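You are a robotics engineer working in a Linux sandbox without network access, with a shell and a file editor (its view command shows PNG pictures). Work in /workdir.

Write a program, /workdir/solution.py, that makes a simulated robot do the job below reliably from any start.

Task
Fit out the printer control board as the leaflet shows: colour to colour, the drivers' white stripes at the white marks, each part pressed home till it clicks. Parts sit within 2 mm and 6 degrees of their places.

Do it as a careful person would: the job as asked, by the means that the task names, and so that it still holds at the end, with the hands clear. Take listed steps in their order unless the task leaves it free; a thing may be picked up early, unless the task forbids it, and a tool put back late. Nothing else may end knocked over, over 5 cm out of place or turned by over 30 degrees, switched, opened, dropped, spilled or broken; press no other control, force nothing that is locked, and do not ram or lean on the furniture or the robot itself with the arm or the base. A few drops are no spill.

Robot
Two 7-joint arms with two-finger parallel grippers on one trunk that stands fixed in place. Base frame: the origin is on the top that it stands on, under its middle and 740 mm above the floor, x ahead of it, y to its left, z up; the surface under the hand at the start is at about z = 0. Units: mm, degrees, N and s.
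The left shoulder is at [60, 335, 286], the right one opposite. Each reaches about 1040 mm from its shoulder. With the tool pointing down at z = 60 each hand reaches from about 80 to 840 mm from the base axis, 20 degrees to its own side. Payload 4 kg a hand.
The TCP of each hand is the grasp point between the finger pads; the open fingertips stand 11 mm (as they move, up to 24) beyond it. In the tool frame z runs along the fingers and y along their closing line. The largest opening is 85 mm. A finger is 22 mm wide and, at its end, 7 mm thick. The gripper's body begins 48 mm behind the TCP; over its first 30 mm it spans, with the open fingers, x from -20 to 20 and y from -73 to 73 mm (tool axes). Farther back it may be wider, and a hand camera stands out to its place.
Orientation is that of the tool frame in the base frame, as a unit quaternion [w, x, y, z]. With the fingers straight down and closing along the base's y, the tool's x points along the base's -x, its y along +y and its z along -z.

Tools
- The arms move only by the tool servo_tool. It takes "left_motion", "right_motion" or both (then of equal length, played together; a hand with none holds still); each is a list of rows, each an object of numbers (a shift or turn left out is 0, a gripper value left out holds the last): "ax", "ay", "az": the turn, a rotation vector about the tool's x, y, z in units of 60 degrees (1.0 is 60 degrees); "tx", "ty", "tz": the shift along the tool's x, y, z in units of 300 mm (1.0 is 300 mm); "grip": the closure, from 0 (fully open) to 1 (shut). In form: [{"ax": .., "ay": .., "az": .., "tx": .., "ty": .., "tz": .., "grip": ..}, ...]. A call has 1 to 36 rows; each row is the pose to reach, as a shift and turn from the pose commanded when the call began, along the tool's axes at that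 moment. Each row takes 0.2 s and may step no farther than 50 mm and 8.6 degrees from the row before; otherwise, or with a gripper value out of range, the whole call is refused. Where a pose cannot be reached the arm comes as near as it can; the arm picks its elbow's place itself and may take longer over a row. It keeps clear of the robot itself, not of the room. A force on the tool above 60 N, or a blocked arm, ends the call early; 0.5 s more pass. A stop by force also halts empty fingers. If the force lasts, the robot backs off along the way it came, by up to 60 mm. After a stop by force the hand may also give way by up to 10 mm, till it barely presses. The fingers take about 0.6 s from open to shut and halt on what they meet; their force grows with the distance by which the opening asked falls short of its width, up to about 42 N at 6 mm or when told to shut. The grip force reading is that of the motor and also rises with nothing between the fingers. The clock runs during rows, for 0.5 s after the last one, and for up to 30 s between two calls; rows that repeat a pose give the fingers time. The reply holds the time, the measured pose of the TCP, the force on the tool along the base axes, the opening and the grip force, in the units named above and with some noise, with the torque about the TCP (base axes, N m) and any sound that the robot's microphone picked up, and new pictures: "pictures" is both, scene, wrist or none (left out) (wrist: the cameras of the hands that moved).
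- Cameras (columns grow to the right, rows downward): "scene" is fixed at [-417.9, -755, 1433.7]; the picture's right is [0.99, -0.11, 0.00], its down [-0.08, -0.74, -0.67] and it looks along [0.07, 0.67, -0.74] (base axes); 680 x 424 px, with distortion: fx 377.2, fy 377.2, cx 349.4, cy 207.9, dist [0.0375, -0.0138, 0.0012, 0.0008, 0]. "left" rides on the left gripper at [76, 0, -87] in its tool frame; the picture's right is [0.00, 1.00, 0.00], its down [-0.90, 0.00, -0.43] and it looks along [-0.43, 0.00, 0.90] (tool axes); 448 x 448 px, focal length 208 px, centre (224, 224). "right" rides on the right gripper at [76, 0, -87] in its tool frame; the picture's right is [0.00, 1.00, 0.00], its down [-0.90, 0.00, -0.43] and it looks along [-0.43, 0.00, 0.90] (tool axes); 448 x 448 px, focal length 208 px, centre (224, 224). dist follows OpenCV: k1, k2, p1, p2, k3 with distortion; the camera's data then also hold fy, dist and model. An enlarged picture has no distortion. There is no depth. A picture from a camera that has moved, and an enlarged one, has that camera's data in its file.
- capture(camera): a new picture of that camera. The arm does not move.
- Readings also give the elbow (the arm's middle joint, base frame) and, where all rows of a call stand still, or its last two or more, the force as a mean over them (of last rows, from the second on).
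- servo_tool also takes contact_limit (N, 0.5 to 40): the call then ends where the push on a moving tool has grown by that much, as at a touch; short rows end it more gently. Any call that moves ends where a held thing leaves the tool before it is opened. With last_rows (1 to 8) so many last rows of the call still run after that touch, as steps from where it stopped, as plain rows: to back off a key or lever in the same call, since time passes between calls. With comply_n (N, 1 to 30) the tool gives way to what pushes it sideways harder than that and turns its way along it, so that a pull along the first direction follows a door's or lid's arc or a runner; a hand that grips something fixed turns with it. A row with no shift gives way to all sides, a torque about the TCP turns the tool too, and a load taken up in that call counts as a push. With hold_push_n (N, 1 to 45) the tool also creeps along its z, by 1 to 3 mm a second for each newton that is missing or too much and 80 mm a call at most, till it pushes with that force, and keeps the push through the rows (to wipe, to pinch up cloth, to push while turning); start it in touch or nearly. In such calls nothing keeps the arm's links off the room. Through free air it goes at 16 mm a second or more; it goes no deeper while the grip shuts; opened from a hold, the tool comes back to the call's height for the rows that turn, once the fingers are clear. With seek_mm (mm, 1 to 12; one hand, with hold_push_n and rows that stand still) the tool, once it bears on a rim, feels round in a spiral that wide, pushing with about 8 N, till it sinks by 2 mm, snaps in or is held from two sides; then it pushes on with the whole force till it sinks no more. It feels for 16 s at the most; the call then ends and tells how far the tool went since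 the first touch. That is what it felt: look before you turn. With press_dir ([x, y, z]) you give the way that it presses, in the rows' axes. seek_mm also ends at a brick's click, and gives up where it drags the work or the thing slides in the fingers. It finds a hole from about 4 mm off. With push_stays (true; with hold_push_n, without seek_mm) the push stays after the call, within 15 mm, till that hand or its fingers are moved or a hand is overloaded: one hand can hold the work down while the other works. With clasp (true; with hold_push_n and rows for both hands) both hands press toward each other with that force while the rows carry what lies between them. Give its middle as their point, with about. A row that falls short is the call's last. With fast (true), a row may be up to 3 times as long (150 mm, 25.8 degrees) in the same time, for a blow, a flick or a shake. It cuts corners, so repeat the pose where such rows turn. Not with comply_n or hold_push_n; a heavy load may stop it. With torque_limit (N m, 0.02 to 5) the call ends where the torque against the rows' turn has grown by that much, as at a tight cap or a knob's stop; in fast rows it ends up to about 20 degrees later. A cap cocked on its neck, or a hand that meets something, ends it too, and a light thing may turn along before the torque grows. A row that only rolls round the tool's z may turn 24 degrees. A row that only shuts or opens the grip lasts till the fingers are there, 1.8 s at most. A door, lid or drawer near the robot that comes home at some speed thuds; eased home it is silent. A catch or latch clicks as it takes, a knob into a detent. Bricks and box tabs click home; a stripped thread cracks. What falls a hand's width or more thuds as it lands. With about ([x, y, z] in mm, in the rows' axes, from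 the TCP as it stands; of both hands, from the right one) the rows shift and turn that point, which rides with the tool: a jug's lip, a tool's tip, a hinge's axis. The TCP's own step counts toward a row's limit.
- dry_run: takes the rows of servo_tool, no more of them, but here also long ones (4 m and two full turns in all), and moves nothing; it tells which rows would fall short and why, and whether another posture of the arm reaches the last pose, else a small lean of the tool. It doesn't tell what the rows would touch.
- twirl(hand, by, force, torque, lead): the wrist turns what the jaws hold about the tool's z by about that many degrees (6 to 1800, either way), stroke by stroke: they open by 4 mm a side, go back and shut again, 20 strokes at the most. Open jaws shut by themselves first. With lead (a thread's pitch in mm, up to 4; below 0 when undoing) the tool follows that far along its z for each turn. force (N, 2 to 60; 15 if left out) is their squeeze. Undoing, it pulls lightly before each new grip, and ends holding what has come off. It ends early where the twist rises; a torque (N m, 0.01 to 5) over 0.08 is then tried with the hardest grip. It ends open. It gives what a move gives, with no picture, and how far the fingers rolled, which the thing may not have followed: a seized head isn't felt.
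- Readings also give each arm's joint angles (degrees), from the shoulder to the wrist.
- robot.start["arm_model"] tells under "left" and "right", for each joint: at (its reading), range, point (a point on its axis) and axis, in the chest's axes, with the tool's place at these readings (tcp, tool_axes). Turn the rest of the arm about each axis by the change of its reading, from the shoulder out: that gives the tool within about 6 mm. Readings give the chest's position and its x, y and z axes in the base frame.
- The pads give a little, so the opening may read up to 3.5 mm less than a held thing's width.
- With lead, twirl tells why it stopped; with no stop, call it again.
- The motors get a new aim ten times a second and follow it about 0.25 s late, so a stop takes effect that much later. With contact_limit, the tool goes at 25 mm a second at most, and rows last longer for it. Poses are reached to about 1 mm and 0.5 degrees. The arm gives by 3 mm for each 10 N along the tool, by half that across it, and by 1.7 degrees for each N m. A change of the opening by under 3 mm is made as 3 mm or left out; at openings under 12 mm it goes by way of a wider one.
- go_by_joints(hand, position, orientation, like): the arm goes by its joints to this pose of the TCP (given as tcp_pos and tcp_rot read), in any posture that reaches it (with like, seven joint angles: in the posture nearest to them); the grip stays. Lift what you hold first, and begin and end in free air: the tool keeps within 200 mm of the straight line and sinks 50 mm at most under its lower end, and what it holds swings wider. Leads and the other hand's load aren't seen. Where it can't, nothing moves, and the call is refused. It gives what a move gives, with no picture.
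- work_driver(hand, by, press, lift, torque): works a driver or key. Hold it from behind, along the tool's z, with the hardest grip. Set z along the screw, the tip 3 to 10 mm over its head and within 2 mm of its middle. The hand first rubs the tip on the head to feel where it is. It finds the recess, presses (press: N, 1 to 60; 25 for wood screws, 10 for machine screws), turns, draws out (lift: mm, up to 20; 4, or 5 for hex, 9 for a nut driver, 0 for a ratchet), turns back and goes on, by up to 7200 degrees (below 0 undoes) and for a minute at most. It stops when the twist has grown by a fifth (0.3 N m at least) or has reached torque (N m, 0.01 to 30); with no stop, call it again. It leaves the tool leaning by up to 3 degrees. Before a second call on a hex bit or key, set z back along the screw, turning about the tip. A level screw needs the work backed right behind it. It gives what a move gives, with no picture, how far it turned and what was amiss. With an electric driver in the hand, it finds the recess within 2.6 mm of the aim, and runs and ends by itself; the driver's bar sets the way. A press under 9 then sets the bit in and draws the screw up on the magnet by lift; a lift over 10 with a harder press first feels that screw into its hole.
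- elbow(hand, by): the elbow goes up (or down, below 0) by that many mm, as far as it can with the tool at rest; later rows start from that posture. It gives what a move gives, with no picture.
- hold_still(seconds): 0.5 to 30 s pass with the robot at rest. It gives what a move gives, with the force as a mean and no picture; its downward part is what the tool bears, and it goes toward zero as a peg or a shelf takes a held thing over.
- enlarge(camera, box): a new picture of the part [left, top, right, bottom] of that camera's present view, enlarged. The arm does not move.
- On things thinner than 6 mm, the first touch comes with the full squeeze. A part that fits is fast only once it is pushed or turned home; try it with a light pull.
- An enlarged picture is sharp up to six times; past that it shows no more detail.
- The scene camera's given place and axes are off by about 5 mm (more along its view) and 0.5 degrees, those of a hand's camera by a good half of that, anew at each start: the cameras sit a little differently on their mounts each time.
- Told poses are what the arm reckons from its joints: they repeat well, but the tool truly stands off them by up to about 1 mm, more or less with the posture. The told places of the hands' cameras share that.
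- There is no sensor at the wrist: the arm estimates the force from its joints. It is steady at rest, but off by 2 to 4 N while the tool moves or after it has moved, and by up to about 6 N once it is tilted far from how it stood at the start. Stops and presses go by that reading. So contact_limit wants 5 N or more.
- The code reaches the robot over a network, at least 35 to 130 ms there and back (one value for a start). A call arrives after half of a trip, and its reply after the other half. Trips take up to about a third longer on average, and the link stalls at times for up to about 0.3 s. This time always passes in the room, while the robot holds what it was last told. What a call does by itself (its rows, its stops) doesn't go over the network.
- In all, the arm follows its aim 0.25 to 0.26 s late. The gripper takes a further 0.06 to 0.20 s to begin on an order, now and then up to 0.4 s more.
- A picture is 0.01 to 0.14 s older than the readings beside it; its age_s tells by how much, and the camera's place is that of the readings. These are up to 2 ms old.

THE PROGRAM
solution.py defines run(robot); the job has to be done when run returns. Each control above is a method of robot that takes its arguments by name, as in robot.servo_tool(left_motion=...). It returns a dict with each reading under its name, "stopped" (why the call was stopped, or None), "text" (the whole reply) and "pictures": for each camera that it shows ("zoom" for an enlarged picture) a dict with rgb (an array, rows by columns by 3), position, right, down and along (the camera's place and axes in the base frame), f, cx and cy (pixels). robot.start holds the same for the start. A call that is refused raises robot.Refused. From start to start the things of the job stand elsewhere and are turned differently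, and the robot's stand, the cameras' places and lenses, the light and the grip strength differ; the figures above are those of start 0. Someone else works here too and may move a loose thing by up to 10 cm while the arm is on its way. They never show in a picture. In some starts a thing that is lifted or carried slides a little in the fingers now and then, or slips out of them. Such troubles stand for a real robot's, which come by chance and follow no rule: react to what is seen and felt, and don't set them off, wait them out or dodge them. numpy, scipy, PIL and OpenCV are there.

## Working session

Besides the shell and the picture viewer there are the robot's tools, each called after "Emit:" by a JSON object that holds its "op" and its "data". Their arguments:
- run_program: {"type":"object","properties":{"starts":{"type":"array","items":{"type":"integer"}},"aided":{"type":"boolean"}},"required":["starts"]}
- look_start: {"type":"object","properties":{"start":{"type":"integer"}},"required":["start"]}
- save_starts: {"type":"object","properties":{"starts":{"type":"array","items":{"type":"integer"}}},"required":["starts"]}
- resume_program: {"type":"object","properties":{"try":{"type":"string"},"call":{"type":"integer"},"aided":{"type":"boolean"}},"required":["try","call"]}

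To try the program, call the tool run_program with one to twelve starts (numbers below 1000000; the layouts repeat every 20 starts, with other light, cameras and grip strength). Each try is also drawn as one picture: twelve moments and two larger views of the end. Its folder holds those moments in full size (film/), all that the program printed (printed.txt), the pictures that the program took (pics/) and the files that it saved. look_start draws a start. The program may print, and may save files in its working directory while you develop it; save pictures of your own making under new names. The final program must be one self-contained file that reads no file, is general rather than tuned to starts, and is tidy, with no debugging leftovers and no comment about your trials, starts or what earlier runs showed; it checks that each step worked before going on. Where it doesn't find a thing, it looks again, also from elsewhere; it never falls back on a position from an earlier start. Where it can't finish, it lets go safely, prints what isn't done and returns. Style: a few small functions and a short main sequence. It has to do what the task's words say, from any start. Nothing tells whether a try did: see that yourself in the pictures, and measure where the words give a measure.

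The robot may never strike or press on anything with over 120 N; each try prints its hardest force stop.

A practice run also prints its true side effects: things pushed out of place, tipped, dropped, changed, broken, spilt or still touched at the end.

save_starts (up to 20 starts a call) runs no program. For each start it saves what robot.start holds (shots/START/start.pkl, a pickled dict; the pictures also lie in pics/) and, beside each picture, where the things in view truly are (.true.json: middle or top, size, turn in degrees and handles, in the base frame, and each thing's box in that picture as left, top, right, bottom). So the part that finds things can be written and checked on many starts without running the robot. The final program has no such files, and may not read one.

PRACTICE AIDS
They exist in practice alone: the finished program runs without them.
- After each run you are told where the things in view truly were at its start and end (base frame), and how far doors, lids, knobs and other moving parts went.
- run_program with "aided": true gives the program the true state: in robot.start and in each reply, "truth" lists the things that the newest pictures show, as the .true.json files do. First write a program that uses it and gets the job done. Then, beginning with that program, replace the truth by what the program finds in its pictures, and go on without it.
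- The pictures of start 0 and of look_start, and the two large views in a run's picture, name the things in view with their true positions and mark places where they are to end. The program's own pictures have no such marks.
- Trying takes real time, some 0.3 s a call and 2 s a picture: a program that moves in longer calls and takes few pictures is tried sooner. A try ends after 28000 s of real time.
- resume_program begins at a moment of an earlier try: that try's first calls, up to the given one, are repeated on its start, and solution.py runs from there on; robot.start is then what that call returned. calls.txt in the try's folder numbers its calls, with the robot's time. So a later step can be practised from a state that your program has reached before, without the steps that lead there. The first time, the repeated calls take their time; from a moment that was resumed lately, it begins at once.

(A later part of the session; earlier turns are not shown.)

```bash
cd /workdir; cat src/g_bench.py
```

```text
# ---------------------------------------------------------------- what stands on the bench

TABLE = (np.array([[(-1500, -1500, -40), (1500, 1500, 0.0)]]), np.eye(4))


class Bench:
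    """The arms and all that is known of the things around them."""

    def __init__(self, robot):
        self.robot = robot
        self.arms = [Arm(robot, "left"), Arm(robot, "right")]
        self.parts = leaflet_parts()
        self.board = None
        self.trays, self.scenery, self.looked = [], [], []

    def part_pose(self, part):
        for arm in self.arms:
            if arm.grasp and arm.grasp.part is part:
                return arm.tool @ arm.held
        return shifted(self.board @ part.seat, part.proud * UP) if part.inserted else part.T

    def missing(self):
        return [part for part in self.parts if self.part_pose(part) is None]

    def seats(self, part):
        return [self.board @ part.seat @ turn for turn in part.turns]

    def bodies(self, without=None):
        things = [(part.shape.boxes, self.part_pose(part)) for part in self.parts if part is not without]
        things += [(BOARD.boxes, self.board)] + [(shape.boxes, T) for shape, T in self.trays]
        return [TABLE] + self.scenery + [(boxes, T) for boxes, T in things if T is not None]

    def make_room(self, arm):
        self.arms[arm is self.arms[0]].park(self.bodies())

    def go(self, arm, T, opening=None):
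        self.make_room(arm)
        arm.travel(T, self.bodies(arm.grasp and arm.grasp.part), None if arm.grasp else opening)

    def go_look(self, arm, target, distance, leans, unlike=(), above=10):
        """Take the camera to look at a target, from a side unlike that of the given tool poses."""
        def merit(T):
            return min([gap(T, other)[1] for other in unlike] + [110]) / 25 - arm.awkwardness(T) - gap(T, arm.tool)[1] / 300

        self.make_room(arm)
        poses = [arm.viewpoint(target, distance, yaw, lean, above) for yaw in range(0, 360, 15) for lean in leans]
        poses = (T for T in sorted(poses, key=merit, reverse=True)
                 if merit(T) > -np.inf and clearance(hand_boxes(85), T, self.bodies())[0] > 9)
        for T in itertools.islice(poses, 12):
            if arm.reaches(T):
                return self.go(arm, T, 85)
        raise Setback(f"the {arm.side} arm finds no place to look from")

    def nearer_arm(self, point):
        return min(self.arms, key=lambda arm: abs(np.linalg.norm((point - arm.shoulder)[:2]) - 380))

    def blocked(self, view, without=None):
        """The view, knowing what stands in the way of a part (or, with none, of the board)."""
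        skipped = [TABLE[0]] + [BOARD.boxes] * (without is None)
        bodies = [body for body in self.bodies(without) if not any(body[0] is boxes for boxes in skipped)]
        view.blockers = view.blockers[:1] + bodies
        return view

    def mask(self, view, part):
        """Two layers: the part's colour, and the pixels that count since no other known thing explains them."""
        known = view.paint(BOARD, self.board, colour=part.colour)
        for other in self.parts:
            T = self.part_pose(other)
            if other is not part and T is not None and view.pixel_size(T[:3, 3]) * view.f > other.radius:
                known |= view.paint(other.shape, T, colour="any")
        counts = view.clear * (1 - cv2.dilate(known, np.ones((5, 5))))
        return np.dstack([view.mask(part.colour) * counts, counts]).astype(np.float32)

    def likeness(self, part, T, view):
        return likeness(part, T, [view], [self.mask(view, part)])


def level(T, z=0):
    """The pose set upright at the height z."""
    return pose((*T[:2, 3], z), (0, 0, yaw_of(T @ DOWN)))


def look_for_board(bench, arm, places, rough=False):
    """Find the board afresh: from where the hand is, else from high over these places."""
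    for place in [None] + places:
        if place is not None:
            bench.go_look(arm, place, 400, (0, -15), [arm.tool])
        score, B = spot_board(arm.wide())
        if score > 0.25:
            bench.board = B
            if rough or sight_board(bench, arm, 20, np.arange(-6, 6.1, 1.5), (0,))[1] > 0.45:
                return
    raise Setback("the control board is not to be seen")


def sight_board(bench, arm, span, turns, depths):
    """Measure the whole board in one picture; gives its pose in the camera's frame and how well it matched."""
    view = bench.blocked(arm.zoom(apply(bench.board, (0, 0, PCB)), 100))
    B = search(BOARD, bench.board, view, span, turns, depths=depths)
    B = fit(BOARD, B, [view], (5, 5, 5, 2, 2, 2), reaches=(4, 3, 2, 2, 2))
    match = edge_match(BOARD, B, [view])
    if match > 0.45:
        bench.board = level(B)
    return inv(view.T) @ B, match


def track_board(bench, view, span):
    """Correct the board's pose by what this view shows of it; True if it matches."""
    B = fit(BOARD, search(BOARD, bench.board, bench.blocked(view), span), [view], (2, 2, 0.7, 0.05, 0.05, 0.5), level(bench.board))
    found = edge_match(BOARD, B, [view]) > 0.3
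    if found:
        bench.board = B
    return found


def track_trays(bench, view):
    """Correct the trays' poses by what this view shows of them."""
    for i, (shape, T) in enumerate(bench.trays):
        view.blockers = [body for body in bench.blocked(view).blockers if body[0] is not shape.boxes]
        found = fit(shape, T, [view], (1.5, 1.5, 0.05, 0.02, 0.02, 0.4), reaches=(7, 5, 3, 2))
        if edge_match(shape, found, [view]) > 0.35:
            bench.trays[i] = shape, found


def hand_eye(sightings, board):
    """The camera's mount and the board's pose that agree best with the board as seen from several tool poses."""
    marks = np.array([(x, y, 20) for x in (-50, 50) for y in (-50, 50)])

    def solution(x):
        return MOUNT @ pose(x[:3], x[3:6]), board @ pose(x[6:9], x[9:])

    def misses(x):
        mount, B = solution(x)
        seen = [apply(tool @ mount @ T, marks) - apply(B, marks) for tool, T in sightings]
        return np.r_[np.ravel(seen) / 0.5, x[:3] / [3, 3, 8], x[3:6] / 0.4, x[8] / 0.1, x[9:11] / 0.1]

    mount, board = solution(least_squares(misses, np.zeros(12), loss="soft_l1").x)
    return mount, level(board)


def calibrate(bench, arm):
    """Find how the camera sits on the hand and how high the fingertips truly are; gives wide views taken on the way."""
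    sightings, views, misses = [], [], 0
    while len(sightings) < 5:
        centre, distance = apply(bench.board, (0, 0, PCB)), (320, 320, 210, 210, 170)[len(sightings)]
        bench.go_look(arm, centre, distance, (-15, 0, 15), bench.looked[-3:])
        bench.looked.append(arm.tool)
        span, turns = (8, (0,)) if sightings else (20, np.arange(-6, 6.1, 1.5))
        seen, match = sight_board(bench, arm, span, turns, np.arange(-18, 19, 4.5))
        if match > 0.45:
            sightings.append((arm.tool, seen))
            views += [(arm.tool, arm.wide())] if distance > 200 else []
        elif misses < 6:
            look_for_board(bench, arm, [centre], rough=True)
            sightings, misses = [], misses + 1
        else:
            raise Setback("the control board cannot be measured")
    arm.mount, bench.board = hand_eye(sightings, bench.board)
    sag = feel_rim(bench, arm)
    arm.sag, arm.aim, arm.tool = arm.sag + sag, shifted(arm.aim, -sag * UP), shifted(arm.tool, -sag * UP)
    arm.mount, bench.board = hand_eye([(shifted(tool, -sag * UP), T) for tool, T in sightings], bench.board)
    for tool, view in views:
        view.T = shifted(tool, -sag * UP) @ arm.mount
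    return [view for _, view in views]


def feel_rim(bench, arm):
    """Touch the rim of the middle sockets with the shut fingers: how much higher than reckoned is it met?"""
    def touch():
        return min((bench.board @ tool_pose((0, 28, RIM + tip_length(0)), yaw) for yaw in (0, 180)), key=arm.awkwardness)

    bench.go(arm, shifted(touch(), 45 * UP), 0)
    board, there = bench.board, track_board(bench, arm.zoom(apply(bench.board, (0, 0, PCB)), 70), 3)
    bench.board = board
    if not there:
        raise Setback("the control board has moved")
    arm.move(shifted(touch(), 4 * UP), step=5, contact_limit=8)
    felt = not arm.move(shifted(touch(), -6 * UP), step=1, contact_limit=6)
    sag = (arm.tool - touch())[2, 3]
    arm.move(shifted(touch(), 45 * UP))
    return sag if felt and abs(sag) < 2.5 else 0.0


def survey(bench):
    """Find the board, calibrate both hands on it, and find the leaflet and the trays."""
    first = [arm.view(arm.lens) for arm in bench.arms]
    score, bench.board = max((spot_board(view) for view in first), key=lambda found: found[0])
    if score < 0.3:
        between_hands = sum(arm.home[:3, 3] for arm in bench.arms) * [0.4, 0.4, 0]
        bench.board = None
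        look_for_board(bench, bench.nearer_arm(between_hands), [between_hands + (0, y, 0) for y in (0, 0, 150, -150)], rough=True)
    views = [view for arm in bench.arms for view in persist(bench, 4, calibrate, arm)]
    for arm, view in zip(bench.arms, first):
        view.T = view.T @ inv(MOUNT) @ arm.mount
    for _ in range(4):
        leaflet, bench.trays = spot_leaflet(first + views), spot_trays(first + views, bench.board[:3, 3])
        if leaflet and len(bench.trays) == 2:
            break
        arm = bench.nearer_arm(bench.board[:3, 3])
        bench.go_look(arm, bench.board[:3, 3], 450, (-15, 0, 15), [arm.tool])
        views.append(arm.wide())
    bench.scenery = [leaflet] if leaflet else []
    for _, T in bench.trays:
        persist(bench, 3, look_around, apply(T, (0, 0, 12)))


def look_around(bench, centre, reach=190):
    """Look at a place from two sides, closely at all unexplained colour, and name the parts that lie there."""
    arm, stations = bench.nearer_arm(centre), []
    for _ in range(2):
        bench.go_look(arm, centre, 270, (-20,), bench.looked[-2:], above=16)
        bench.looked.append(arm.tool)
        wide = arm.wide()
        forget_moved(bench, wide, centre, reach)
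        stations.append([wide] + close_ups(bench, arm, wide, centre, reach))
        wide.blockers = wide.blockers[:1]
    for turns, enough in ((resting_turns, 0.6), (any_turns, 0.54)):
        identify(bench, stations, centre, reach, turns, enough)


def forget_moved(bench, view, centre, reach):
    for part in bench.parts:
        if part.T is not None and np.linalg.norm(part.centre() - centre) < reach and bench.blocked(view, part).shows(
                apply(part.T, part.body)).all():
            if Glimpse(view, bench.mask(view, part), part.centre(), part.radius).overlap(part.shape, part.T)[8:13, 8:13].max() < 0.2:
                part.lose(part.centre())


def close_ups(bench, arm, wide, centre, reach):
    zooms = []
    wide.blockers = wide.blockers[:1] + bench.scenery
    for part in {part.colour: part for part in bench.missing()}.values():
        radius = max(24, 1.3 * part.radius)
        blurred = cv2.GaussianBlur(bench.mask(wide, part)[..., 0], (0, 0), radius / 6 / wide.pixel_size(centre))
        points = wide.on_plane(cv2.connectedComponentsWithStats((blurred > 0.13).astype(np.uint8))[3][1:], 14)
        for point in points[wide.shows(points) & (np.linalg.norm(points - centre, axis=1) < reach)][:8]:
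            if not any(frames(zoom, point, radius) and zoom.pixel_size(point) < radius / 70 for zoom in zooms):
                zooms.append(arm.zoom(point, radius))
    return zooms


def frames(view, point, radius):
    return view.inside(view.project(point), radius / view.pixel_size(point))


def identify(bench, stations, centre, reach, turns, enough):
    """Try each missing part at each spot of its colour; the best matches win."""
    found = []
    for part in bench.missing():
        masks = {view: bench.mask(view, part) for views in stations for view in views}
        for spot in colour_spots([[(v, masks[v][..., 0].copy()) for v in views] for views in stations], centre, reach, part.radius):
            views = [min(views, key=lambda v: v.pixel_size(spot) + 10 * (not frames(v, spot, part.radius))) for views in stations]
            found.append((*recognise(part, spot, views, [masks[view] for view in views], turns(part)), part, views))
    for score, T, part, views in sorted(found, key=lambda f: -f[0]):
        if score > enough and part.T is None and all(
                np.linalg.norm(apply(T, part.middle) - other.centre()) > 9 for other in bench.parts if other.T is not None):
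            part.T = laid_down(bench, part, T, views)


def laid_down(bench, part, T, views):
    """The pose set square on its face and on the level that carries it, where it is near to that."""
    centre, face = apply(T, part.middle), np.round(T[2, :3])
    if np.abs(face).sum() != 1 or face @ T[2, :3] < np.cos(np.radians(6)):
        return T
    T = nudged(T, np.r_[0, 0, 0, np.degrees(np.cross(T[:3, :3] @ face, UP))], centre)
    holders = [apply(B, box.mean(0)) for shape, B in bench.trays if shape is TRAYS[1] for box in shape.boxes[1:]]
    in_holder = any(np.linalg.norm((holder - centre)[:2]) < 3 for holder in holders)
    drop = np.array([HOLDER - part.travel] if in_holder else [0, 8, PCB]) - apply(T, corners(part.shape.boxes))[:, 2].min()
    if np.abs(drop).min() > 2.5:
        return T
    return fit(part.shape, shifted(T, min(drop, key=abs) * UP), views, (2, 2, 0.02, 0.02, 0.02, 3))


def find_part(bench, part):
    """Look where the part was last, then at the trays and the board, then round about."""
    places = [] if part.last_seen is None else [part.last_seen]
    places += [apply(T, (0, 0, 12)) for T in [T for _, T in bench.trays] + [bench.board]]
    around = [places[0] + (x, y, 0) for x, y in ((0, 200), (0, -200), (-100, 0))]
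    for place in places[:1] + places + around:
        try:
            look_around(bench, place)
        except Setback:
            continue
        if part.T is not None:
            return
    raise Setback(f"the {part.name} is not to be seen")
```

```bash
cd /workdir; cat src/h_work.py; cat dev/dbg.py dev/dbg2.py dev/load.py dev/mkcase.py dev/case.py dev/ed.py
```

```text
# ---------------------------------------------------------------- handling the parts

FIRM_PUSH, HARD_PUSH = 38, 53  # N: with the part in the fingers; with the fingertips on top of it


def look_down(bench, arm, point, yaw, radius, opening):
    """An enlarged picture of a point from close above it, with the hand turned to this yaw if it can be."""
    T = arm.over(tool_pose(point, yaw))
    bench.make_room(arm)
    if arm.awkwardness(T) < np.inf and clearance(hand_boxes(opening), T, bench.bodies())[0] > 8 and arm.reaches(T):
        bench.go(arm, T, opening)
    else:
        bench.go_look(arm, point, 175, (-15, 0, 15))
    return arm.zoom(point, radius)


def locate(bench, part, T, view, span):
    """The part's pose in this view, near T and at that height, and how well its edges match."""
    view = bench.blocked(view, part)
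    found = search(part.shape, T, view, span, np.arange(-2, 3) * 35 / part.radius)
    found = shifted(found, view.on_plane(view.project(apply(found, part.middle)), apply(T, part.middle)[2]) - apply(found, part.middle))
    found = fit(part.shape, found, [view], (2, 2, 0.05, 0.05, 0.05, 4))
    return found, edge_match(part.shape, found, [view])


def wrong_way_round(bench, part, T, view):
    """Does the picture show the part turned by half a turn, where that matters?"""
    return len(part.turns) == 1 and bench.likeness(part, T @ pose(turn=(0, 0, 180)), view) > bench.likeness(part, T, view) + 0.04


def confirm(bench, grasp):
    """Look at the part once more with the hand that is to take it, and set the grasp by that picture."""
    arm, part = grasp.arm, grasp.part
    view = look_down(bench, arm, part.centre(), yaw_of(part.T @ grasp.G), part.radius + 22, grasp.opening)
    T, match = locate(bench, part, part.T, view, 5)
    if match < 0.35 or bench.likeness(part, T, view) < 0.42:
        part.lose(part.centre())
        raise Setback(f"the {part.name} is not where it was")
    if wrong_way_round(bench, part, T, view):
        part.T = T @ pose(turn=(0, 0, 180))
        raise Setback(f"the {part.name} lies the other way round")
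    part.T = T
    track_trays(bench, view)
    grasp = Grasp(arm, part, grasp.facing, T, grasp.goal, grasp.final, bench.bodies(part))
    if grasp.cost == np.inf:
        raise Setback(f"the fingers have no room at the {part.name}")
    return grasp


def lower(arm, T, beyond=0):
    """Go down to T, or so far beyond it, till something is touched; gives the height left over T."""
    for limit in (6, 9):
        if (arm.aim - T)[2, 3] > 9:
            arm.move(shifted(T, 7 * UP), step=5, contact_limit=limit + 3)
        if (arm.aim - T)[2, 3] < 9:
            arm.move(shifted(T, -beyond * UP), step=1.5, settle=1, contact_limit=limit)
        if (arm.tool - T)[2, 3] < 1.5 or limit == 9:
            return (arm.tool - T)[2, 3]
        arm.move(shifted(arm.aim, 3 * UP))


def rise(arm):
    arm.move(shifted(arm.aim, 12 * UP), step=6)
    arm.move(arm.over(arm.aim), step=20)


def pick(bench, grasp):
    """Take the part and lift it clear."""
    arm, part, T = grasp.arm, grasp.part, grasp.start @ grasp.G
    bench.go(arm, arm.over(T), grasp.opening)
    if abs(arm.width - grasp.opening) > 1.5:
        arm.grip(grasp.opening)
    if lower(arm, T, 2 * grasp.touch) < 1.5:
        if arm.reply["stopped"]:
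            arm.move(shifted(arm.aim, 0.8 * UP))
        arm.grip(0)
        if -4 < arm.width - grasp.width < 1.5:
            arm.grasp, arm.held = grasp, inv(shifted(T, (arm.tool - T)[2, 3] * UP)) @ grasp.start
            part.T, part.clicked = None, False
            return rise(arm)
        arm.grip(grasp.opening)
    rise(arm)
    raise Setback(f"the fingers missed the {part.name}")


def release(arm):
    grasp, arm.grasp = arm.grasp, None
    arm.send([shifted(arm.tool, -0.5 * UP)] * 2)
    arm.grip(grasp.width + 5)
    rise(arm)


def set_down(bench, arm, T):
    """Lay the held part down at this pose and let go."""
    part, tool = arm.grasp.part, T @ arm.grasp.G
    bench.go(arm, arm.over(tool))
    lower(arm, tool, 3)
    arm.check_hold()
    part.T, part.last_seen = T, apply(T, part.middle)
    release(arm)


def track_held(arm, view):
    """Measure the part in the fingers; it is taken to have slid only where the picture clearly says so."""
    shape, T = arm.grasp.part.shape, arm.tool @ arm.held
    ray, across = unit(apply(T, arm.grasp.part.middle) - view.T[:3, 3]), arm.tool[:3, 1]
    axes = np.linalg.qr(np.c_[across, ray, np.cross(across, ray)])[0]
    view.blockers = view.blockers[:1]
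    near = fit(shape, T, [view], (0.5, 0.3, 1, 1.5, 0.7, 0.7), axes=axes, reaches=(3, 2, 2))
    far = search(shape, T, view, 7, np.arange(-24, 25, 4), across, (-4, 0, 4))
    far = fit(shape, far, [view], (0.7, 3, 2, 4, 1, 1), axes=axes)
    matches = [edge_match(shape, P, [view]) for P in (near, far)]
    if matches[0] > 0.2:
        arm.held = inv(arm.tool) @ near


def take_aim(bench, arm, radius, span):
    """Measure the held part and the board in one picture; True if the board is about where it was."""
    part = arm.grasp.part
    arm.check_hold()
    view = arm.zoom((apply(arm.tool @ arm.held, part.middle) + apply(bench.board @ part.seat, part.middle)) / 2, max(radius, 1.2 * part.radius))
    track_held(arm, view)
    return track_board(bench, view, span)


def push(arm, part, rest, limit, depth):
    """Press straight down, yielding sideways, till the part clicks, the force is reached or the tool has sunk so deep."""
    floor = arm.tool[2, 3] - depth
    for _ in range(40):
        force = arm.force - rest
        if part.clicked or force[2] > limit or arm.tool[2, 3] < floor:
            return
        arm.send([shifted(arm.aim, (*np.clip(0.2 * force[:2], -1, 1), -np.clip((limit - force[2]) / 4, 1, 2.5)))] * 2)
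        if arm.reply["stopped"]:
            return


def insert(bench, arm, seat):
    """Set the held part into its seat (given in the board's frame) and push it in."""
    grasp, part = arm.grasp, arm.grasp.part

    def at(height):
        return shifted(bench.board @ seat, height * UP) @ inv(arm.held)

    for tries in itertools.count():
        if tries == 4 or arm.awkwardness(at(0)) == np.inf:
            raise Setback(f"the {part.name} cannot be brought to its place")
        bench.go(arm, arm.over(at(0)))
        if not take_aim(bench, arm, 50, 8):
            look_for_board(bench, arm, [bench.board[:3, 3]] * 3)
        elif gap(arm.tool, arm.over(at(0)))[0] < 12:
            break
    for tries, (x, y) in enumerate(((0, 0), (0, 0), (0.9, 0), (-0.9, 0), (0, 0.9), (0, -0.9))):
        if clearance(hand_sweep(grasp.width, grasp.width + 4), at(grasp.spare + 1.5), bench.bodies(part))[0] < 0:
            raise Setback(f"the fingers have no room at the place of the {part.name}")
        if lower(arm, at(part.travel + 4)) > 1.5:
            arm.move(shifted(arm.aim, 4 * UP))
        if not take_aim(bench, arm, 32, 2.5):
            rise(arm)
            raise Setback("the control board has moved")
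        offset = np.r_[unit(arm.tool[:2, 1]) @ [[y, -x], [x, y]], 0]
        arm.move(shifted(at(part.travel + 2), offset), settle=1, contact_limit=10)
        rest = arm.force
        arm.move(shifted(at(-1.5), offset), step=1.5, contact_limit=7)
        push(arm, part, rest, 11 + 3 * tries, part.travel + 3)
        arm.check_hold()
        height = (arm.tool - at(0))[2, 3]
        if part.clicked or height < part.travel - 1.5 or not part.travel:
            push(arm, part, rest, FIRM_PUSH, max(height, 0) + 2.5)
            part.inserted, part.proud = True, 0 if part.clicked else max(0, (arm.tool - at(0))[2, 3])
            return release(arm)
        if tries == 0:
            ray = arm.held[:3, 3] - arm.mount[:3, 3]
            arm.held = shifted(arm.held, ray * (part.travel - height) / (arm.tool[2, :3] @ ray))
        arm.move(at(part.travel + 4), step=4)
    rise(arm)
    raise Setback(f"the {part.name} does not go in")


def check_seat(bench, arm, part, yaw):
    """Look whether the part stands in its place, the right way round; if not, it counts as loose again."""
    view = look_down(bench, arm, apply(bench.board @ part.seat, part.middle), yaw, part.radius + 25, 0)
    if not track_board(bench, view, 4):
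        look_for_board(bench, arm, [bench.board[:3, 3]] * 3)
        raise Setback("the control board has moved")
    seat = shifted(bench.board @ part.seat, part.proud * UP)
    T, match = locate(bench, part, seat, view, 3)
    distance, angle = gap(T, seat)
    if match < 0.3 and not part.clicked:
        part.lose(seat[:3, 3])
    elif wrong_way_round(bench, part, T, view):
        part.inserted, part.T = False, T @ pose(turn=(0, 0, 180))
    elif match > 0.3 and (distance > 1.8 + 0.4 * part.proud or angle > 5):
        part.inserted, part.T = False, T
    if not part.inserted:
        raise Setback(f"the {part.name} is not in its place")


def press_home(bench, arm, part):
    """Press on the part with the shut fingertips till it clicks."""
    def on_top(yaw):
        return bench.board @ part.seat @ tool_pose((0, 0, part.top + tip_length(0)), yaw)

    yaw = min(range(0, 360, 90), key=lambda yaw: arm.awkwardness(on_top(yaw)) + gap(on_top(yaw), arm.tool)[1] / 200
              + 5 * (clearance(hand_boxes(0), on_top(yaw), bench.bodies(part))[0] < 1.5))
    check_seat(bench, arm, part, yaw_of(on_top(yaw)))
    bench.go(arm, arm.over(on_top(yaw)), 0)
    rest = arm.force
    if lower(arm, shifted(on_top(yaw), (part.proud + 3) * UP), part.proud + 5) < 1.5:
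        push(arm, part, rest, HARD_PUSH, part.proud + 5)
    part.proud = 0 if part.clicked else np.clip((arm.tool - on_top(yaw))[2, 3], 0, part.travel + 2)
    arm.move(shifted(on_top(yaw), 15 * UP), step=6)
    rise(arm)


def carry(bench, grasp):
    """Take the part and bring it to the grasp's goal; where that fails, lay it back."""
    arm, part, seat = grasp.arm, grasp.part, inv(bench.board) @ grasp.goal
    part.failed_grasps.append(grasp)
    bench.make_room(arm)
    if not (arm.reaches(grasp.start @ grasp.G) and arm.reaches(grasp.goal @ grasp.G)):
        raise Setback(f"the {arm.side} arm does not reach the {part.name}")
    part.failed_grasps.pop()
    grasp = confirm(bench, grasp)
    part.failed_grasps.append(grasp)
    try:
        pick(bench, grasp)
        insert(bench, arm, seat) if grasp.final else set_down(bench, arm, grasp.goal)
        part.failed_grasps.pop()
    finally:
        let_go(bench, arm)


def let_go(bench, arm):
    """Whatever the hand still holds goes back to where it was taken."""
    for _ in range(3):
        with contextlib.suppress(Setback, bench.robot.Refused):
            if arm.grasp:
                arm.check_hold()
                set_down(bench, arm, arm.grasp.start)
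    if arm.grasp:
        lower(arm, shifted(arm.aim, -arm.aim[2, 3] * UP))
        arm.grasp.part.lose(arm.tool[:3, 3])
        release(arm)


def advance(bench, part):
    """Take the part one step further, from wherever it now is."""
    arm = next((arm for arm in bench.arms if not arm.parked), bench.arms[0])
    if not part.inserted:
        if part.T is None:
            find_part(bench, part)
        carry(bench, plan(bench, part))
    elif part.clicked:
        check_seat(bench, arm, part, yaw_of(arm.tool))
        part.done = True
    else:
        press_home(bench, arm, part)
        part.presses += 1
        if not part.clicked and part.presses % 2 == 0:
            part.inserted, part.T = False, shifted(bench.board @ part.seat, part.proud * UP)


def fit_part(bench, part):
    for arm in bench.arms:
        arm.working_on = part
    for _ in range(20):
        with contextlib.suppress(Setback, bench.robot.Refused):
            advance(bench, part)
        if part.done:
            return
    raise Setback(f"the {part.name} could not be fitted")


def persist(bench, tries, step, *arguments):
    """Run a step, again after each setback."""
    for left in reversed(range(tries)):
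        try:
            return step(bench, *arguments)
        except Setback:
            if not left:
                raise


def run(robot):
    bench = Bench(robot)
    try:
        survey(bench)
        for part in bench.parts:
            fit_part(bench, part)
    except (Setback, robot.Refused) as setback:
        print(f"Stopped: {setback}. Not fitted:", ", ".join(part.name for part in bench.parts if not part.done))
    for arm in bench.arms:
        try:
            arm.park(bench.bodies())
        except (Setback, robot.Refused):
            rise(arm)


import json, pickle, time, builtins
np.set_printoptions(precision=2,suppress=True,linewidth=170)
_log=open('log.txt','w')
def log(*a): builtins.print(*a,file=_log,flush=True)
_n=[0]
def save(name,v,*things):
    _n[0]+=1; name=f'{_n[0]:03d}_'+name.replace(' ','_')
    pickle.dump(dict(v.__dict__,soft=None,hsv=None,clear=None,ridges=None,extra=LAST.pop('extra',None),things=[T for s,T in things]),open(name+'.pkl','wb'))
    im=cv2.resize(np.ascontiguousarray(v.rgb[:,:,::-1]),None,fx=2,fy=2,interpolation=cv2.INTER_CUBIC)
    for (s,T),c in zip(things,[(255,0,255),(0,255,255),(255,255,0)]*9):
        for u in v.outline(s,T)[1]: cv2.circle(im,tuple(np.round((u*2+.5)*16).astype(int)),18,c,-1,cv2.LINE_AA,4)
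    cv2.imwrite(name+'.jpg',im); return name
_play=Arm.play
def play(self,poses,opening=None,**o):
    ok=_play(self,poses,opening,**o)
    if not ok and not o: log('PLAY FAILED',self.side,station(poses[-1]),station(self.tool),self.joints,self.reply['text'][-400:].replace('\n',' | '))
    return ok
Arm.play=play
_sw=Arm.swing
def sw(self,*a):
    j=self.joints; ok=_sw(self,*a); log('  swing',self.side,np.array(a).round(),ok,j.round()); return ok
Arm.swing=sw
_rd=Arm.read; ELB={}; LAST={}
def rd(self,reply):
    _rd(self,reply); ELB.setdefault(self.side,[]).append(np.r_[self.elbow,self.joints,self.tool[:3,3]]); LAST['t']=reply['t']
    if reply.get('stopped') and 'contact' not in str(reply['stopped']) and 'push' not in str(reply['stopped']): log('    STOPPED',reply['stopped'],'t',reply['t'])
    if reply.get('heard'): log('    HEARD',reply['heard'],'t',reply['t'])
Arm.read=rd
def elbows():
    for k,v in ELB.items(): log('elbow',k,np.min(v,0)[:10].round(),np.max(v,0)[:10].round())
def _sb(self,*a): Exception.__init__(self,*a); log('SETBACK',*a,'t',LAST['t'])
Setback.__init__=_sb
def state(bench): return dict(board=bench.board,trays=[(TRAYS.index(s),T) for s,T in bench.trays],scenery=bench.scenery,parts={p.name:p.T for p in bench.parts},mounts=[a.mount for a in bench.arms],sags=[a.sag for a in bench.arms])
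_id=identify
def identify(bench,stations,centre,reach,turns,enough):
    miss=bench.missing(); t=time.time()
    if turns is resting_turns:
        _n[0]+=1; pickle.dump(dict(state(bench),centre=centre,stations=[[dict(v.__dict__,soft=None,hsv=None,clear=None,ridges=None) for v in s] for s in stations]),open(f'{_n[0]:03d}_look.pkl','wb'))
    _id(bench,stations,centre,reach,turns,enough)
    log('identify',turns.__name__,centre.round(),[len(s) for s in stations],'%.0fs'%(time.time()-t))
    for p in miss:
        if p.T is not None: log('    found',p.name,p.centre().round(1),'up',p.T[2,:3],'yaw %.0f'%np.degrees(np.arctan2(p.T[1,0],p.T[0,0])))
_rec=recognise
def recognise(part,point,*a):
    r=_rec(part,point,*a)
    if r[0]>.45: log('      try',part.name,point.round(),'%.2f'%r[0])
    return r
_fr=feel_rim
def feel_rim(b,a): s=_fr(b,a); log('sag',a.side,'%.2f'%s,(inv(MOUNT)@a.mount)[:3,3]); return s
_sib=sight_board
def sight_board(b,a,*k): r=_sib(b,a,*k); log('  sight',a.side,'%.2f'%r[1],station(b.board@DOWN)[:4]); return r


def _wrap(name, before=None, after=None):
    f=globals()[name]
    def g(*a,**k):
        s=before(*a,**k) if before else None
        r=f(*a,**k)
        if after: after(r,s,*a,**k)
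        return r
    globals()[name]=g
def off(A,B): D=inv(A)@B; return np.r_[D[:3,3],turn_of(D)].round(1)+0
def show(g): return f"{g.arm.side:5} {'final' if g.final else 'REST '} cost {g.cost:.2f} axis {g.axis} open+{g.opening-g.width:.0f} touch {int(g.touch)} start {station(g.start@g.G).round()[:6]+0} goal {station(g.goal@g.G).round()[:6]+0}"
T0=time.time()
def _fp(b,p): log('==',p.name,'t',LAST['t'],'real %.0f'%(time.time()-T0)); pickle.dump(state(b),open(f"state_{b.parts.index(p):02d}.pkl",'wb'))
_wrap('fit_part',_fp)
_wrap('plan',lambda *a: time.time(),lambda r,s,b,p: log(' plan',show(r),'%.0fs'%(time.time()-s)))
def _loc(r,s,b,p,T,v,span): log('  locate',save('loc '+p.name,v,(p.shape,r[0]),(BOARD,b.board),*b.trays),off(T,r[0]),'match %.2f like %.2f'%(r[1],b.likeness(p,r[0],v)),'twin %.2f'%b.likeness(p,r[0]@pose(turn=(0,0,180)),v) if len(p.turns)==1 else '')
_wrap('locate',None,_loc)
_wrap('track_trays',lambda b,v: list(b.trays),lambda r,s,b,v: [log('  tray',off(x[1],y[1])[[0,1,5]]) for x,y in zip(s,b.trays) if x[1] is not y[1]])
_wrap('lower',None,lambda r,s,arm,T,*a: log('  lower %.1f'%r,(arm.tool-T)[:2,3].round(1),'stop' if arm.reply['stopped'] else ''))
_wrap('pick',None,lambda r,s,b,g: log('  picked w %.1f of %.1f'%(g.arm.width,g.width)))
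def _th(r,s,arm,v):
    p=arm.grasp.part; log('  held',(apply(arm.held,p.middle)-apply(s,p.middle)).round(1)+0,turn_of(arm.held@inv(s)).round(1)+0,'match %.2f'%edge_match(p.shape,arm.tool@arm.held,[v]),'w',arm.width); LAST['held']=(p.shape,arm.tool@arm.held); LAST['extra']=dict(name=p.name,tool=arm.tool,prior=s,width=arm.grasp.width,mount=arm.mount)
_wrap('track_held',lambda arm,v: arm.held,_th)
def _tb(r,s,b,v,span):
    n=save('aim',v,(BOARD,b.board),LAST.pop('held')) if 'held' in LAST else ''
    log('  board',n,r,off(s,b.board)[[0,1,2,5]],'match %.2f'%edge_match(BOARD,b.board,[v]))
_wrap('track_board',lambda b,v,s: b.board,_tb)
def _pu(r,s,arm,p,rest,limit,depth):
    h=(arm.tool@arm.held)[2,3]-p.seat[2,3] if arm.grasp else arm.tool[2,3]-p.seat[2,3]-p.top-tip_length(0)
    log('  push',limit,'from %.1f'%(h+s[0]-arm.tool[2,3]),s[1].round(),'to %.1f'%h,(arm.force-rest).round(),'clicked' if p.clicked else '','w',arm.width)
_wrap('push',lambda arm,p,rest,*a: (arm.tool[2,3],arm.force-rest),_pu)
_adv=advance
def advance(b,p):
    try: _adv(b,p)
    except b.robot.Refused as e: log('REFUSED',e); raise
_run=run
def run(robot):
    try: _run(robot)
    finally:
        elbows(); log('END t',LAST['t'],'real %.0f'%(time.time()-T0))
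        L=open('log.txt').read(); print('setbacks',L.count('SETBACK'),'refused',L.count('REFUSED'),'snaps',L.count('snap'),L.splitlines()[-1])
import glob as _g
for _f in sorted(_g.glob('/workdir/src/[a-z]_*.py')): exec(compile(open(_f).read(),_f,'exec'))
import pickle,json,time,sys,glob
np.set_printoptions(precision=2,suppress=True,linewidth=170)
class Rb: pass
def fake(s):
    r=Rb(); r.start=pickle.load(open(f'/workdir/shots/{s}/start.pkl','rb')); return r
def truth(s): return {t['name']:t for c in ('left','right','scene') for t in json.load(open(f'/workdir/shots/{s}/pics/000_{c}.true.json'))['things']}
def overlay(v,*things,scale=2):
    im=cv2.resize(np.ascontiguousarray(v.rgb[:,:,::-1]),None,fx=scale,fy=scale,interpolation=cv2.INTER_CUBIC)
    for (s,T),c in zip(things,[(255,0,255),(0,255,255),(255,255,0)]*9):
        for u in v.outline(s,T)[1]: cv2.circle(im,tuple(np.round(((u+.5)*scale-.5)*16).astype(int)),16,c,-1,cv2.LINE_AA,4)
    return im
def old(name,X=np.eye(4)):
    p=json.load(open(name+'.json')); p['rgb']=cv2.imread(name+'.png')[:,:,::-1]
    t=np.array(p['tool']); t[:3,:3]=Rotation.from_matrix(np.array([p[k] for k in('right','down','along')]).T).as_matrix()@MOUNT[:3,:3].T
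    v=View(p,t@MOUNT@X,np.ones(3),[(hand_boxes(p['width'])[:9],t)]); v.tool=t; return v
def pk(name,white=np.ones(3)):
    d=pickle.load(open(name,'rb')); v=View(dict(rgb=d['rgb'],f=d['f'],cx=d['c'][0]+.5,cy=d['c'][1]+.5),d['T'],d.get('white',white),d['blockers']); v.things=d['things']; v.extra=d.get('extra'); return v
def mkview(d):
    return View(dict(rgb=d['rgb'],f=d['f'],cx=d['c'][0]+.5,cy=d['c'][1]+.5),d['T'],d['white'],d['blockers'])
def load_state(f,s=None):
    d=pickle.load(open(f,'rb')); s=int(f.split('_start')[1].split('/')[0])%20
    b=Bench(fake(s)); b.board=d['board']; b.trays=[(TRAYS[i],T) for i,T in d['trays']]; b.scenery=d['scenery']
    for p in b.parts: p.T=d['parts'][p.name]
    b.P={p.name:p for p in b.parts}; b.d=d
    if 'stations' in d: b.stations=[[mkview(v) for v in s] for s in d['stations']]
    return b
# usage: mkcase.py regex statefile... ; writes dev/case.py which skips the survey and fits only matching parts
import sys,pickle,base64,re
D={}
for f in sys.argv[2:]:
    d=pickle.load(open(f,'rb')); run=f.rsplit('/',1)[0]
    if 'sags' not in d:
        L=open(run+'/log.txt').read(); d['sags']=[float(re.search('sag %s (\S+)'%s,L).group(1)) for s in('left','right')]
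    s=int(run.split('_start')[1]); st=pickle.load(open(f'shots/{s%20}/start.pkl','rb'))
    import json; d['key']=json.load(open(run+'/pics/000_left.json')); D[s]=d
open('dev/case.py','w').write(f'''

import base64
CASES=pickle.loads(base64.b64decode({base64.b64encode(pickle.dumps(D))!r}))
def survey(bench):
    lens=bench.arms[0].lens
    d=min(CASES.values(),key=lambda d: abs(d['key']['f']-lens['f'])+np.abs(np.array(d['key']['position'])-lens['position']).sum())
    bench.board=d['board']; bench.trays=[(TRAYS[i],T) for i,T in d['trays']]; bench.scenery=d['scenery']
    for a,m,s in zip(bench.arms,d['mounts'],d['sags']): a.mount,a.sag=m,s; a.aim=a.tool=shifted(a.tool,-s*UP)
    for p in bench.parts: p.T=d['parts'][p.name]
_fit_part=fit_part
def fit_part(b,p):
    if re.search({sys.argv[1]!r},p.name): _fit_part(b,p)
''')


import base64
CASES=pickle.loads(base64.b64decode(b'gASVcw8AAAAAAAB9lEsVfZQojAVib2FyZJSMFm51bXB5Ll9jb3JlLm11bHRpYXJyYXmUjAxfcmVjb25zdHJ1Y3SUk5SMBW51bXB5lIwHbmRhcnJheZSTlEsAhZRDAWKUh5RSlChLAUsESwSGlGgGjAVkdHlwZZSTlIwCZjiUiYiHlFKUKEsDjAE8lE5OTkr/////Sv////9LAHSUYolDgKuowFLrB7Q/f/uJVOLm7z8AAAAAAAAAANdW0srI4XJAf/uJVOLm77+rqMBS6we0PwAAAAAAAAAAHGKAUCuhZcAAAAAAAAAAAAAAAAAAAAAAAAAAAAAA8D8AAAAAAAAAAAAAAAAAAAAAAAAAAAAAAAAAAAAAAAAAAAAAAAAAAPA/lHSUYowFdHJheXOUXZQoSwBoBWgISwCFlGgKh5RSlChLAUsESwSGlGgSiUOAdzVUpmcAdL8moRH+5v/vPwDFtyvsBw6/lrVcuTVHc0AXl8f55v/vv0fu0cRpAHS/hhNLKEknIr9DuBDtMJ5LQF578KOdMCK/GueAaw6tDT/VV/j5///vP3B/wfwotqW/AAAAAAAAAAAAAAAAAAAAAAAAAAAAAAAAAAAAAAAA8D+UdJRihpRLAWgFaAhLAIWUaAqHlFKUKEsBSwRLBIaUaBKJQ4C+7n2f+zFnP6qq2Zf3/++/d4EPj/mn8L5aK1wj9zVzQJ7P0Jf3/+8/Lir+yfsxZz+GQAXb3mz0vq67P1gGqXjAuuT2POx49D5VNlgHJ5nwvheW1P///+8/DQ9VDrNeor8AAAAAAAAAAAAAAAAAAAAAAAAAAAAAAAAAAAAAAADwP5R0lGKGlGWMB3NjZW5lcnmUXZRoBWgISwCFlGgKh5RSlChLAUsBSwJLA4eUaBKJQzBUU8loBYVcwGz2hnHk029AxX8vTU7Hd8BWd/sYvm6BQJu9YRz5bIJAxX8vTU6ndcCUdJRiaAVoCEsAhZRoCoeUUpQoSwFLBEsEhpRoEolDgCFRam2P27E/pHl0SGjD4j+/fM6yUtPpvwAAAAAAAAAA9v9wcQvs779ZyPL/MP6kP4fHeZzw5Ky/AAAAAAAAAAAAAAAAAAAAAKf0l5t34+k/Xlp1BCPP4j8AAAAAAAAAAAAAAAAAAAAAAAAAAAAAAAAAAAAAAAAAAAAAAAAAAPA/lHSUYoaUYYwFcGFydHOUfZQojApyZWQgZHJpdmVylGgFaAhLAIWUaAqHlFKUKEsBSwRLBIaUaBKJQ4ACQryTfc5pvwk0D5j1/+8/r1YQKo2l2r6WDBxhcx9tQB+8D5j1/++/z2+7jn3Oab+hq6OllArYPg52rapE3FdA5P2qiw/11z49413m57jaPvj3+v///+8/8gd6CWICIEAAAAAAAAAAAAAAAAAAAAAAAAAAAAAAAAAAAAAAAADwP5R0lGKMDGdyZWVuIGRyaXZlcpRoBWgISwCFlGgKh5RSlChLAUsESwSGlGgSiUOAlT27DsRojr9r/YfOGP/vP50v9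cYaVJ8+3mGoleIbbUAR+YfOGP/vvx7/vQ7EaI6/sN+lZfCmpj5Kx8FdigAvQPVEUJLX4aY+U5G5GQOnnr4n9P/////vP+4esauoACBAAAAAAAAAAAAAAAAAAAAAAAAAAAAAAAAAAAAAAAAA8D+UdJRijAtibHVlIGRyaXZlcpRoBWgISwCFlGgKh5RSlChLAUsESwSGlGgSiUOA6W37RwIRW7+cdmYj/f/vPwDll4Ztc9W+eT7uqQ2tcUDjPWgj/f/vv7M6t0gCEVu/DBw9qpxeob78e5fBN89XQCSppkkup6G+22uGioBy1T4lL/7////vP66hQChT/x9AAAAAAAAAAAAAAAAAAAAAAAAAAAAAAAAAAAAAAAAA8D+UdJRijA15ZWxsb3cgZHJpdmVylGgFaAhLAIWUaAqHlFKUKEsBSwRLBIaUaBKJQ4D61e/pu/+avxYK6+0m/e8/8hk5UF9Qur5cGx2TJa1xQPED6e0m/e+/ddrG6bv/mr/OC4sWQd/XPkL2e1Gk5y5ARMMtArqw1z4e6WNOjdK8Ptma/f///+8/beveL7QBIEAAAAAAAAAAAAAAAAAAAAAAAAAAAAAAAAAAAAAAAADwP5R0lGKMDHJlZCBoZWF0c2lua5RoBWgISwCFlGgKh5RSlChLAUsESwSGlGgSiUOA3uNlxGKt078IZ1CsMXPuP9t54gDxGbg+8pc1W95wd0CWZFCsMXPuv40LZcRirdO/s6cP3Ov0wL5d2258/X1fQL5CJGNQ3Li+P9ktiDCuwL7Pk//////vP2nLf10x/h9AAAAAAAAAAAAAAAAAAAAAAAAAAAAAAAAAAAAAAAAA8D+UdJRijA5ncmVlbiBoZWF0c2lua5RoBWgISwCFlGgKh5RSlChLAUsESwSGlGgSiUOAqcNSx9uG3L/+hIsNNaXsv9K+73XYvsk+SdeROGX5c0B3CosNNaXsP0oDVcfbhty/9qg7FNxByL4aQhyAIBdPQGDg8IhNmNA+u79/T/V3uD4xx/7////vPzamoNt+/h9AAAAAAAAAAAAAAAAAAAAAAAAAAAAAAAAAAAAAAAAA8D+UdJRijA1ibHVlIGhlYXRzaW5rlGgFaAhLAIWUaAqHlFKUKEsBSwRLBIaUaBKJQ4BQRRI63aXRv+kBhgJlwu6/q4CLgKFt0T5arWUC7al4QEyhhgJlwu4/6dMUOt2l0b8w/UCyRw+/vvB5kg8NhUtAqv8HhBSKyD6cQXY3BznNPvWT/v///+8/GNjKv/D/H0AAAAAAAAAAAAAAAAAAAAAAAAAAAAAAAAAAAAAAAADwP5R0lGKMD3llbGxvdyBoZWF0c2lua5RoBWgISwCFlGgKh5RSlChLAUsESwSGlGgSiUOA+yxOIQ+kwL+wgXa3ebrvv5BMX9SYxXM+FbqE5PULdkDAgXa3ebrvP18tTiEPpMC/InXID80PYr5E18lsqgJTQFrR8mukDGc+g2j/yBNucj7j///////vPx4eFYt6/h9AAAAAAAAAAAAAAAAAAAAAAAAAAAAAAAAAAAAAAAAA8D+UdJRijAhyZWQgZnVzZZRoBWgISwCFlGgKh5RSlChLAUsESwSGlGgSiUOAGp2bF2fKtj6VYROTrGGyv+b2Beva6u8/wwdkdk3PZ0Axg1c6JiqwPkwKBuva6u8/ZvsRk6xhsj/u+/Ufmpt4wDXP/////++/v1Q7EBX5rD4CkixpeeS3PnF/kNkaASVAAAAAAAAAAAAAAAAAAAAAAAAAAAAAAAAAAAAAAAAA8D+UdJRijAlibHVlIGZ1c2WUaAVoCEsAhZRoCoeUUpQoSwFLBEsEhpRoEolDgO+Jl7+eR5w/MxIvGuD877+7vilWjH23PrsbMcGCx21A+gIvGuD87z+N44y/nkecPz0TcfZ03Ly+0L+0duBvfMAPZokXkDO8Pmy48RtNR7g+dKn/////7z/WBWtkEAAgQAAAAAAAAAAAAAAAAAAAAAAAAAAAAAAAAAAAAAAAAPA/lHSUYowUZ3JlZW4gdGVybWluYWwgYmxvY2uUaAVoCEsAhZRoCoeUUpQoSwFLBEsEhpRoEolDgOmv4hUkCuo/W58KrMM5w76zidHOc5niv/i39Teb5WlA2BvQznOZ4r8FG20lc5fQPoHU4hUkCuq/VNbHJVhlc8BGzKFKRHfRPlCQ/v///+8/yEUiuN6nvz7rATugZwAtQAAAAAAAAAAAAAAAAAAAAAAAAAAAAAAAAAAAAAAAAPA/lHSUYowVb3JhbmdlIHRlcm1pbmFsIGJsb2NrlGgFaAhLAIWUaAqHlFKUKEsBSwRLBIaUaBKJQ4A+pKI5aVfTv+hIuLguLuE+J76R9POA7r9CF4af93hwQNavkvTzgO6/rONrMPFx1T6NUa85a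VfTP91759CAz3PArgiDKpfT3j5xl/n////vPwe6pEPxRdo+PprA8d7/LEAAAAAAAAAAAAAAAAAAAAAAAAAAAAAAAAAAAAAAAADwP5R0lGKME3B1cnBsZSByYWRpbyBtb2R1bGWUaAVoCEsAhZRoCoeUUpQoSwFLBEsEhpRoEolDgPcyFAN1EWq/iGXKYfX/779LkKRXyZqWvi2PZni4JHJAnvLJYfX/7z94XzIDdRFqvy2UEkjZncU+WeVDYM0xe8Bkgu5eH6DFvs9r9HvhDZa+MIn/////7z/316amIQcmQAAAAAAAAAAAAAAAAAAAAAAAAAAAAAAAAAAAAAAAAPA/lHSUYowPdGVhbCBmYW4gYnJpZGdllGgFaAhLAIWUaAqHlFKUKEsBSwRLBIaUaBKJQ4DzCHiEzbeDP0L1Tcye/++/wG5R9zgXtz4h9koHuv92QC+BScye/+8/UgLYhM23gz+GxnM1oRnhPqwbCd25sHjA0beZeYog4b79sgfQxMW1PgVN+////+8/1VJCiCwAIEAAAAAAAAAAAAAAAAAAAAAAAAAAAAAAAAAAAAAAAADwP5R0lGJ1jAZtb3VudHOUXZQoaAVoCEsAhZRoCoeUUpQoSwFLBEsEhpRoEolDgPyAVZH8OVK/1h4PJSrb7L9ElE2t+KnbvzlC//s4KVNAi5oSfvf/7z/ZIubJXxMhP5/zDvxHT2e/4k7f287x9T8DLfaiHHtlPxysUpn+qdu/rEdMKyLb7D9X9HsXXuBWwAAAAAAAAAAAAAAAAAAAAAAAAAAAAAAAAAAAAAAAAPA/lHSUYmgFaAhLAIWUaAqHlFKUKEsBSwRLBIaUaBKJQ4AFMjvCZP5OP8MsD5HV4+y/xMmo2bCF279Lk9K2NEhTQMwR6P3+/+8/JHLT7atWSD+H8xFq8/lEP+9YZ9Uqo+o/xTQ5V0zxML9wGtGFsoXbv3eEOCHW4+w/PTPYaM/yVMAAAAAAAAAAAAAAAAAAAAAAAAAAAAAAAAAAAAAAAADwP5R0lGJljARzYWdzlF2UKEe/1mZmZmZmZke/4ZmZmZmZmmWMA2tleZR9lCiMCHBvc2l0aW9ulF2UKEdAfOAAAAAAAEfAU2ZmZmZmZkdAeAZmZmZmZmWMBXJpZ2h0lF2UKEc/M6kqMFUyYUc/8AAAAAAAAEc/UGJN0vGp/GWMBGRvd26UXZQoRz/s36Q/5ckdR79DqSowVTJhRz/bmmtQsPJ8ZYwFYWxvbmeUXZQoRz/bmmtQsPJ8Rz9G8AaNuLrHR7/s36Q/5ckdZYwBZpRHQGn5mZmZmZqMAmN4lEdAbAAAAAAAAIwCY3mUR0BsAAAAAAAAjAVhZ2Vfc5RHP6WBBiTdLxt1dXMu'))
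def survey(bench):
    lens=bench.arms[0].lens
    d=min(CASES.values(),key=lambda d: abs(d['key']['f']-lens['f'])+np.abs(np.array(d['key']['position'])-lens['position']).sum())
    bench.board=d['board']; bench.trays=[(TRAYS[i],T) for i,T in d['trays']]; bench.scenery=d['scenery']
    for a,m,s in zip(bench.arms,d['mounts'],d['sags']): a.mount,a.sag=m,s; a.aim=a.tool=shifted(a.tool,-s*UP)
    for p in bench.parts: p.T=d['parts'][p.name]
_fit_part=fit_part
def fit_part(b,p):
    if re.search('fuse|block|radio|fan',p.name): _fit_part(b,p)
def sub(p,*pairs):
    p='/workdir/src/'+p if '/' not in p else p
    s=open(p).read()
    for a,b in pairs:
        assert a in s,(p,a)
        s=s.replace(a,b)
    open(p,'w').write(s)
def cut(p,a,b,new):
    p='/workdir/src/'+p if '/' not in p else p
    s=open(p).read(); i=s.index(a); j=s.index(b,i) if b else len(s); open(p,'w').write(s[:i]+new+s[j:])
```

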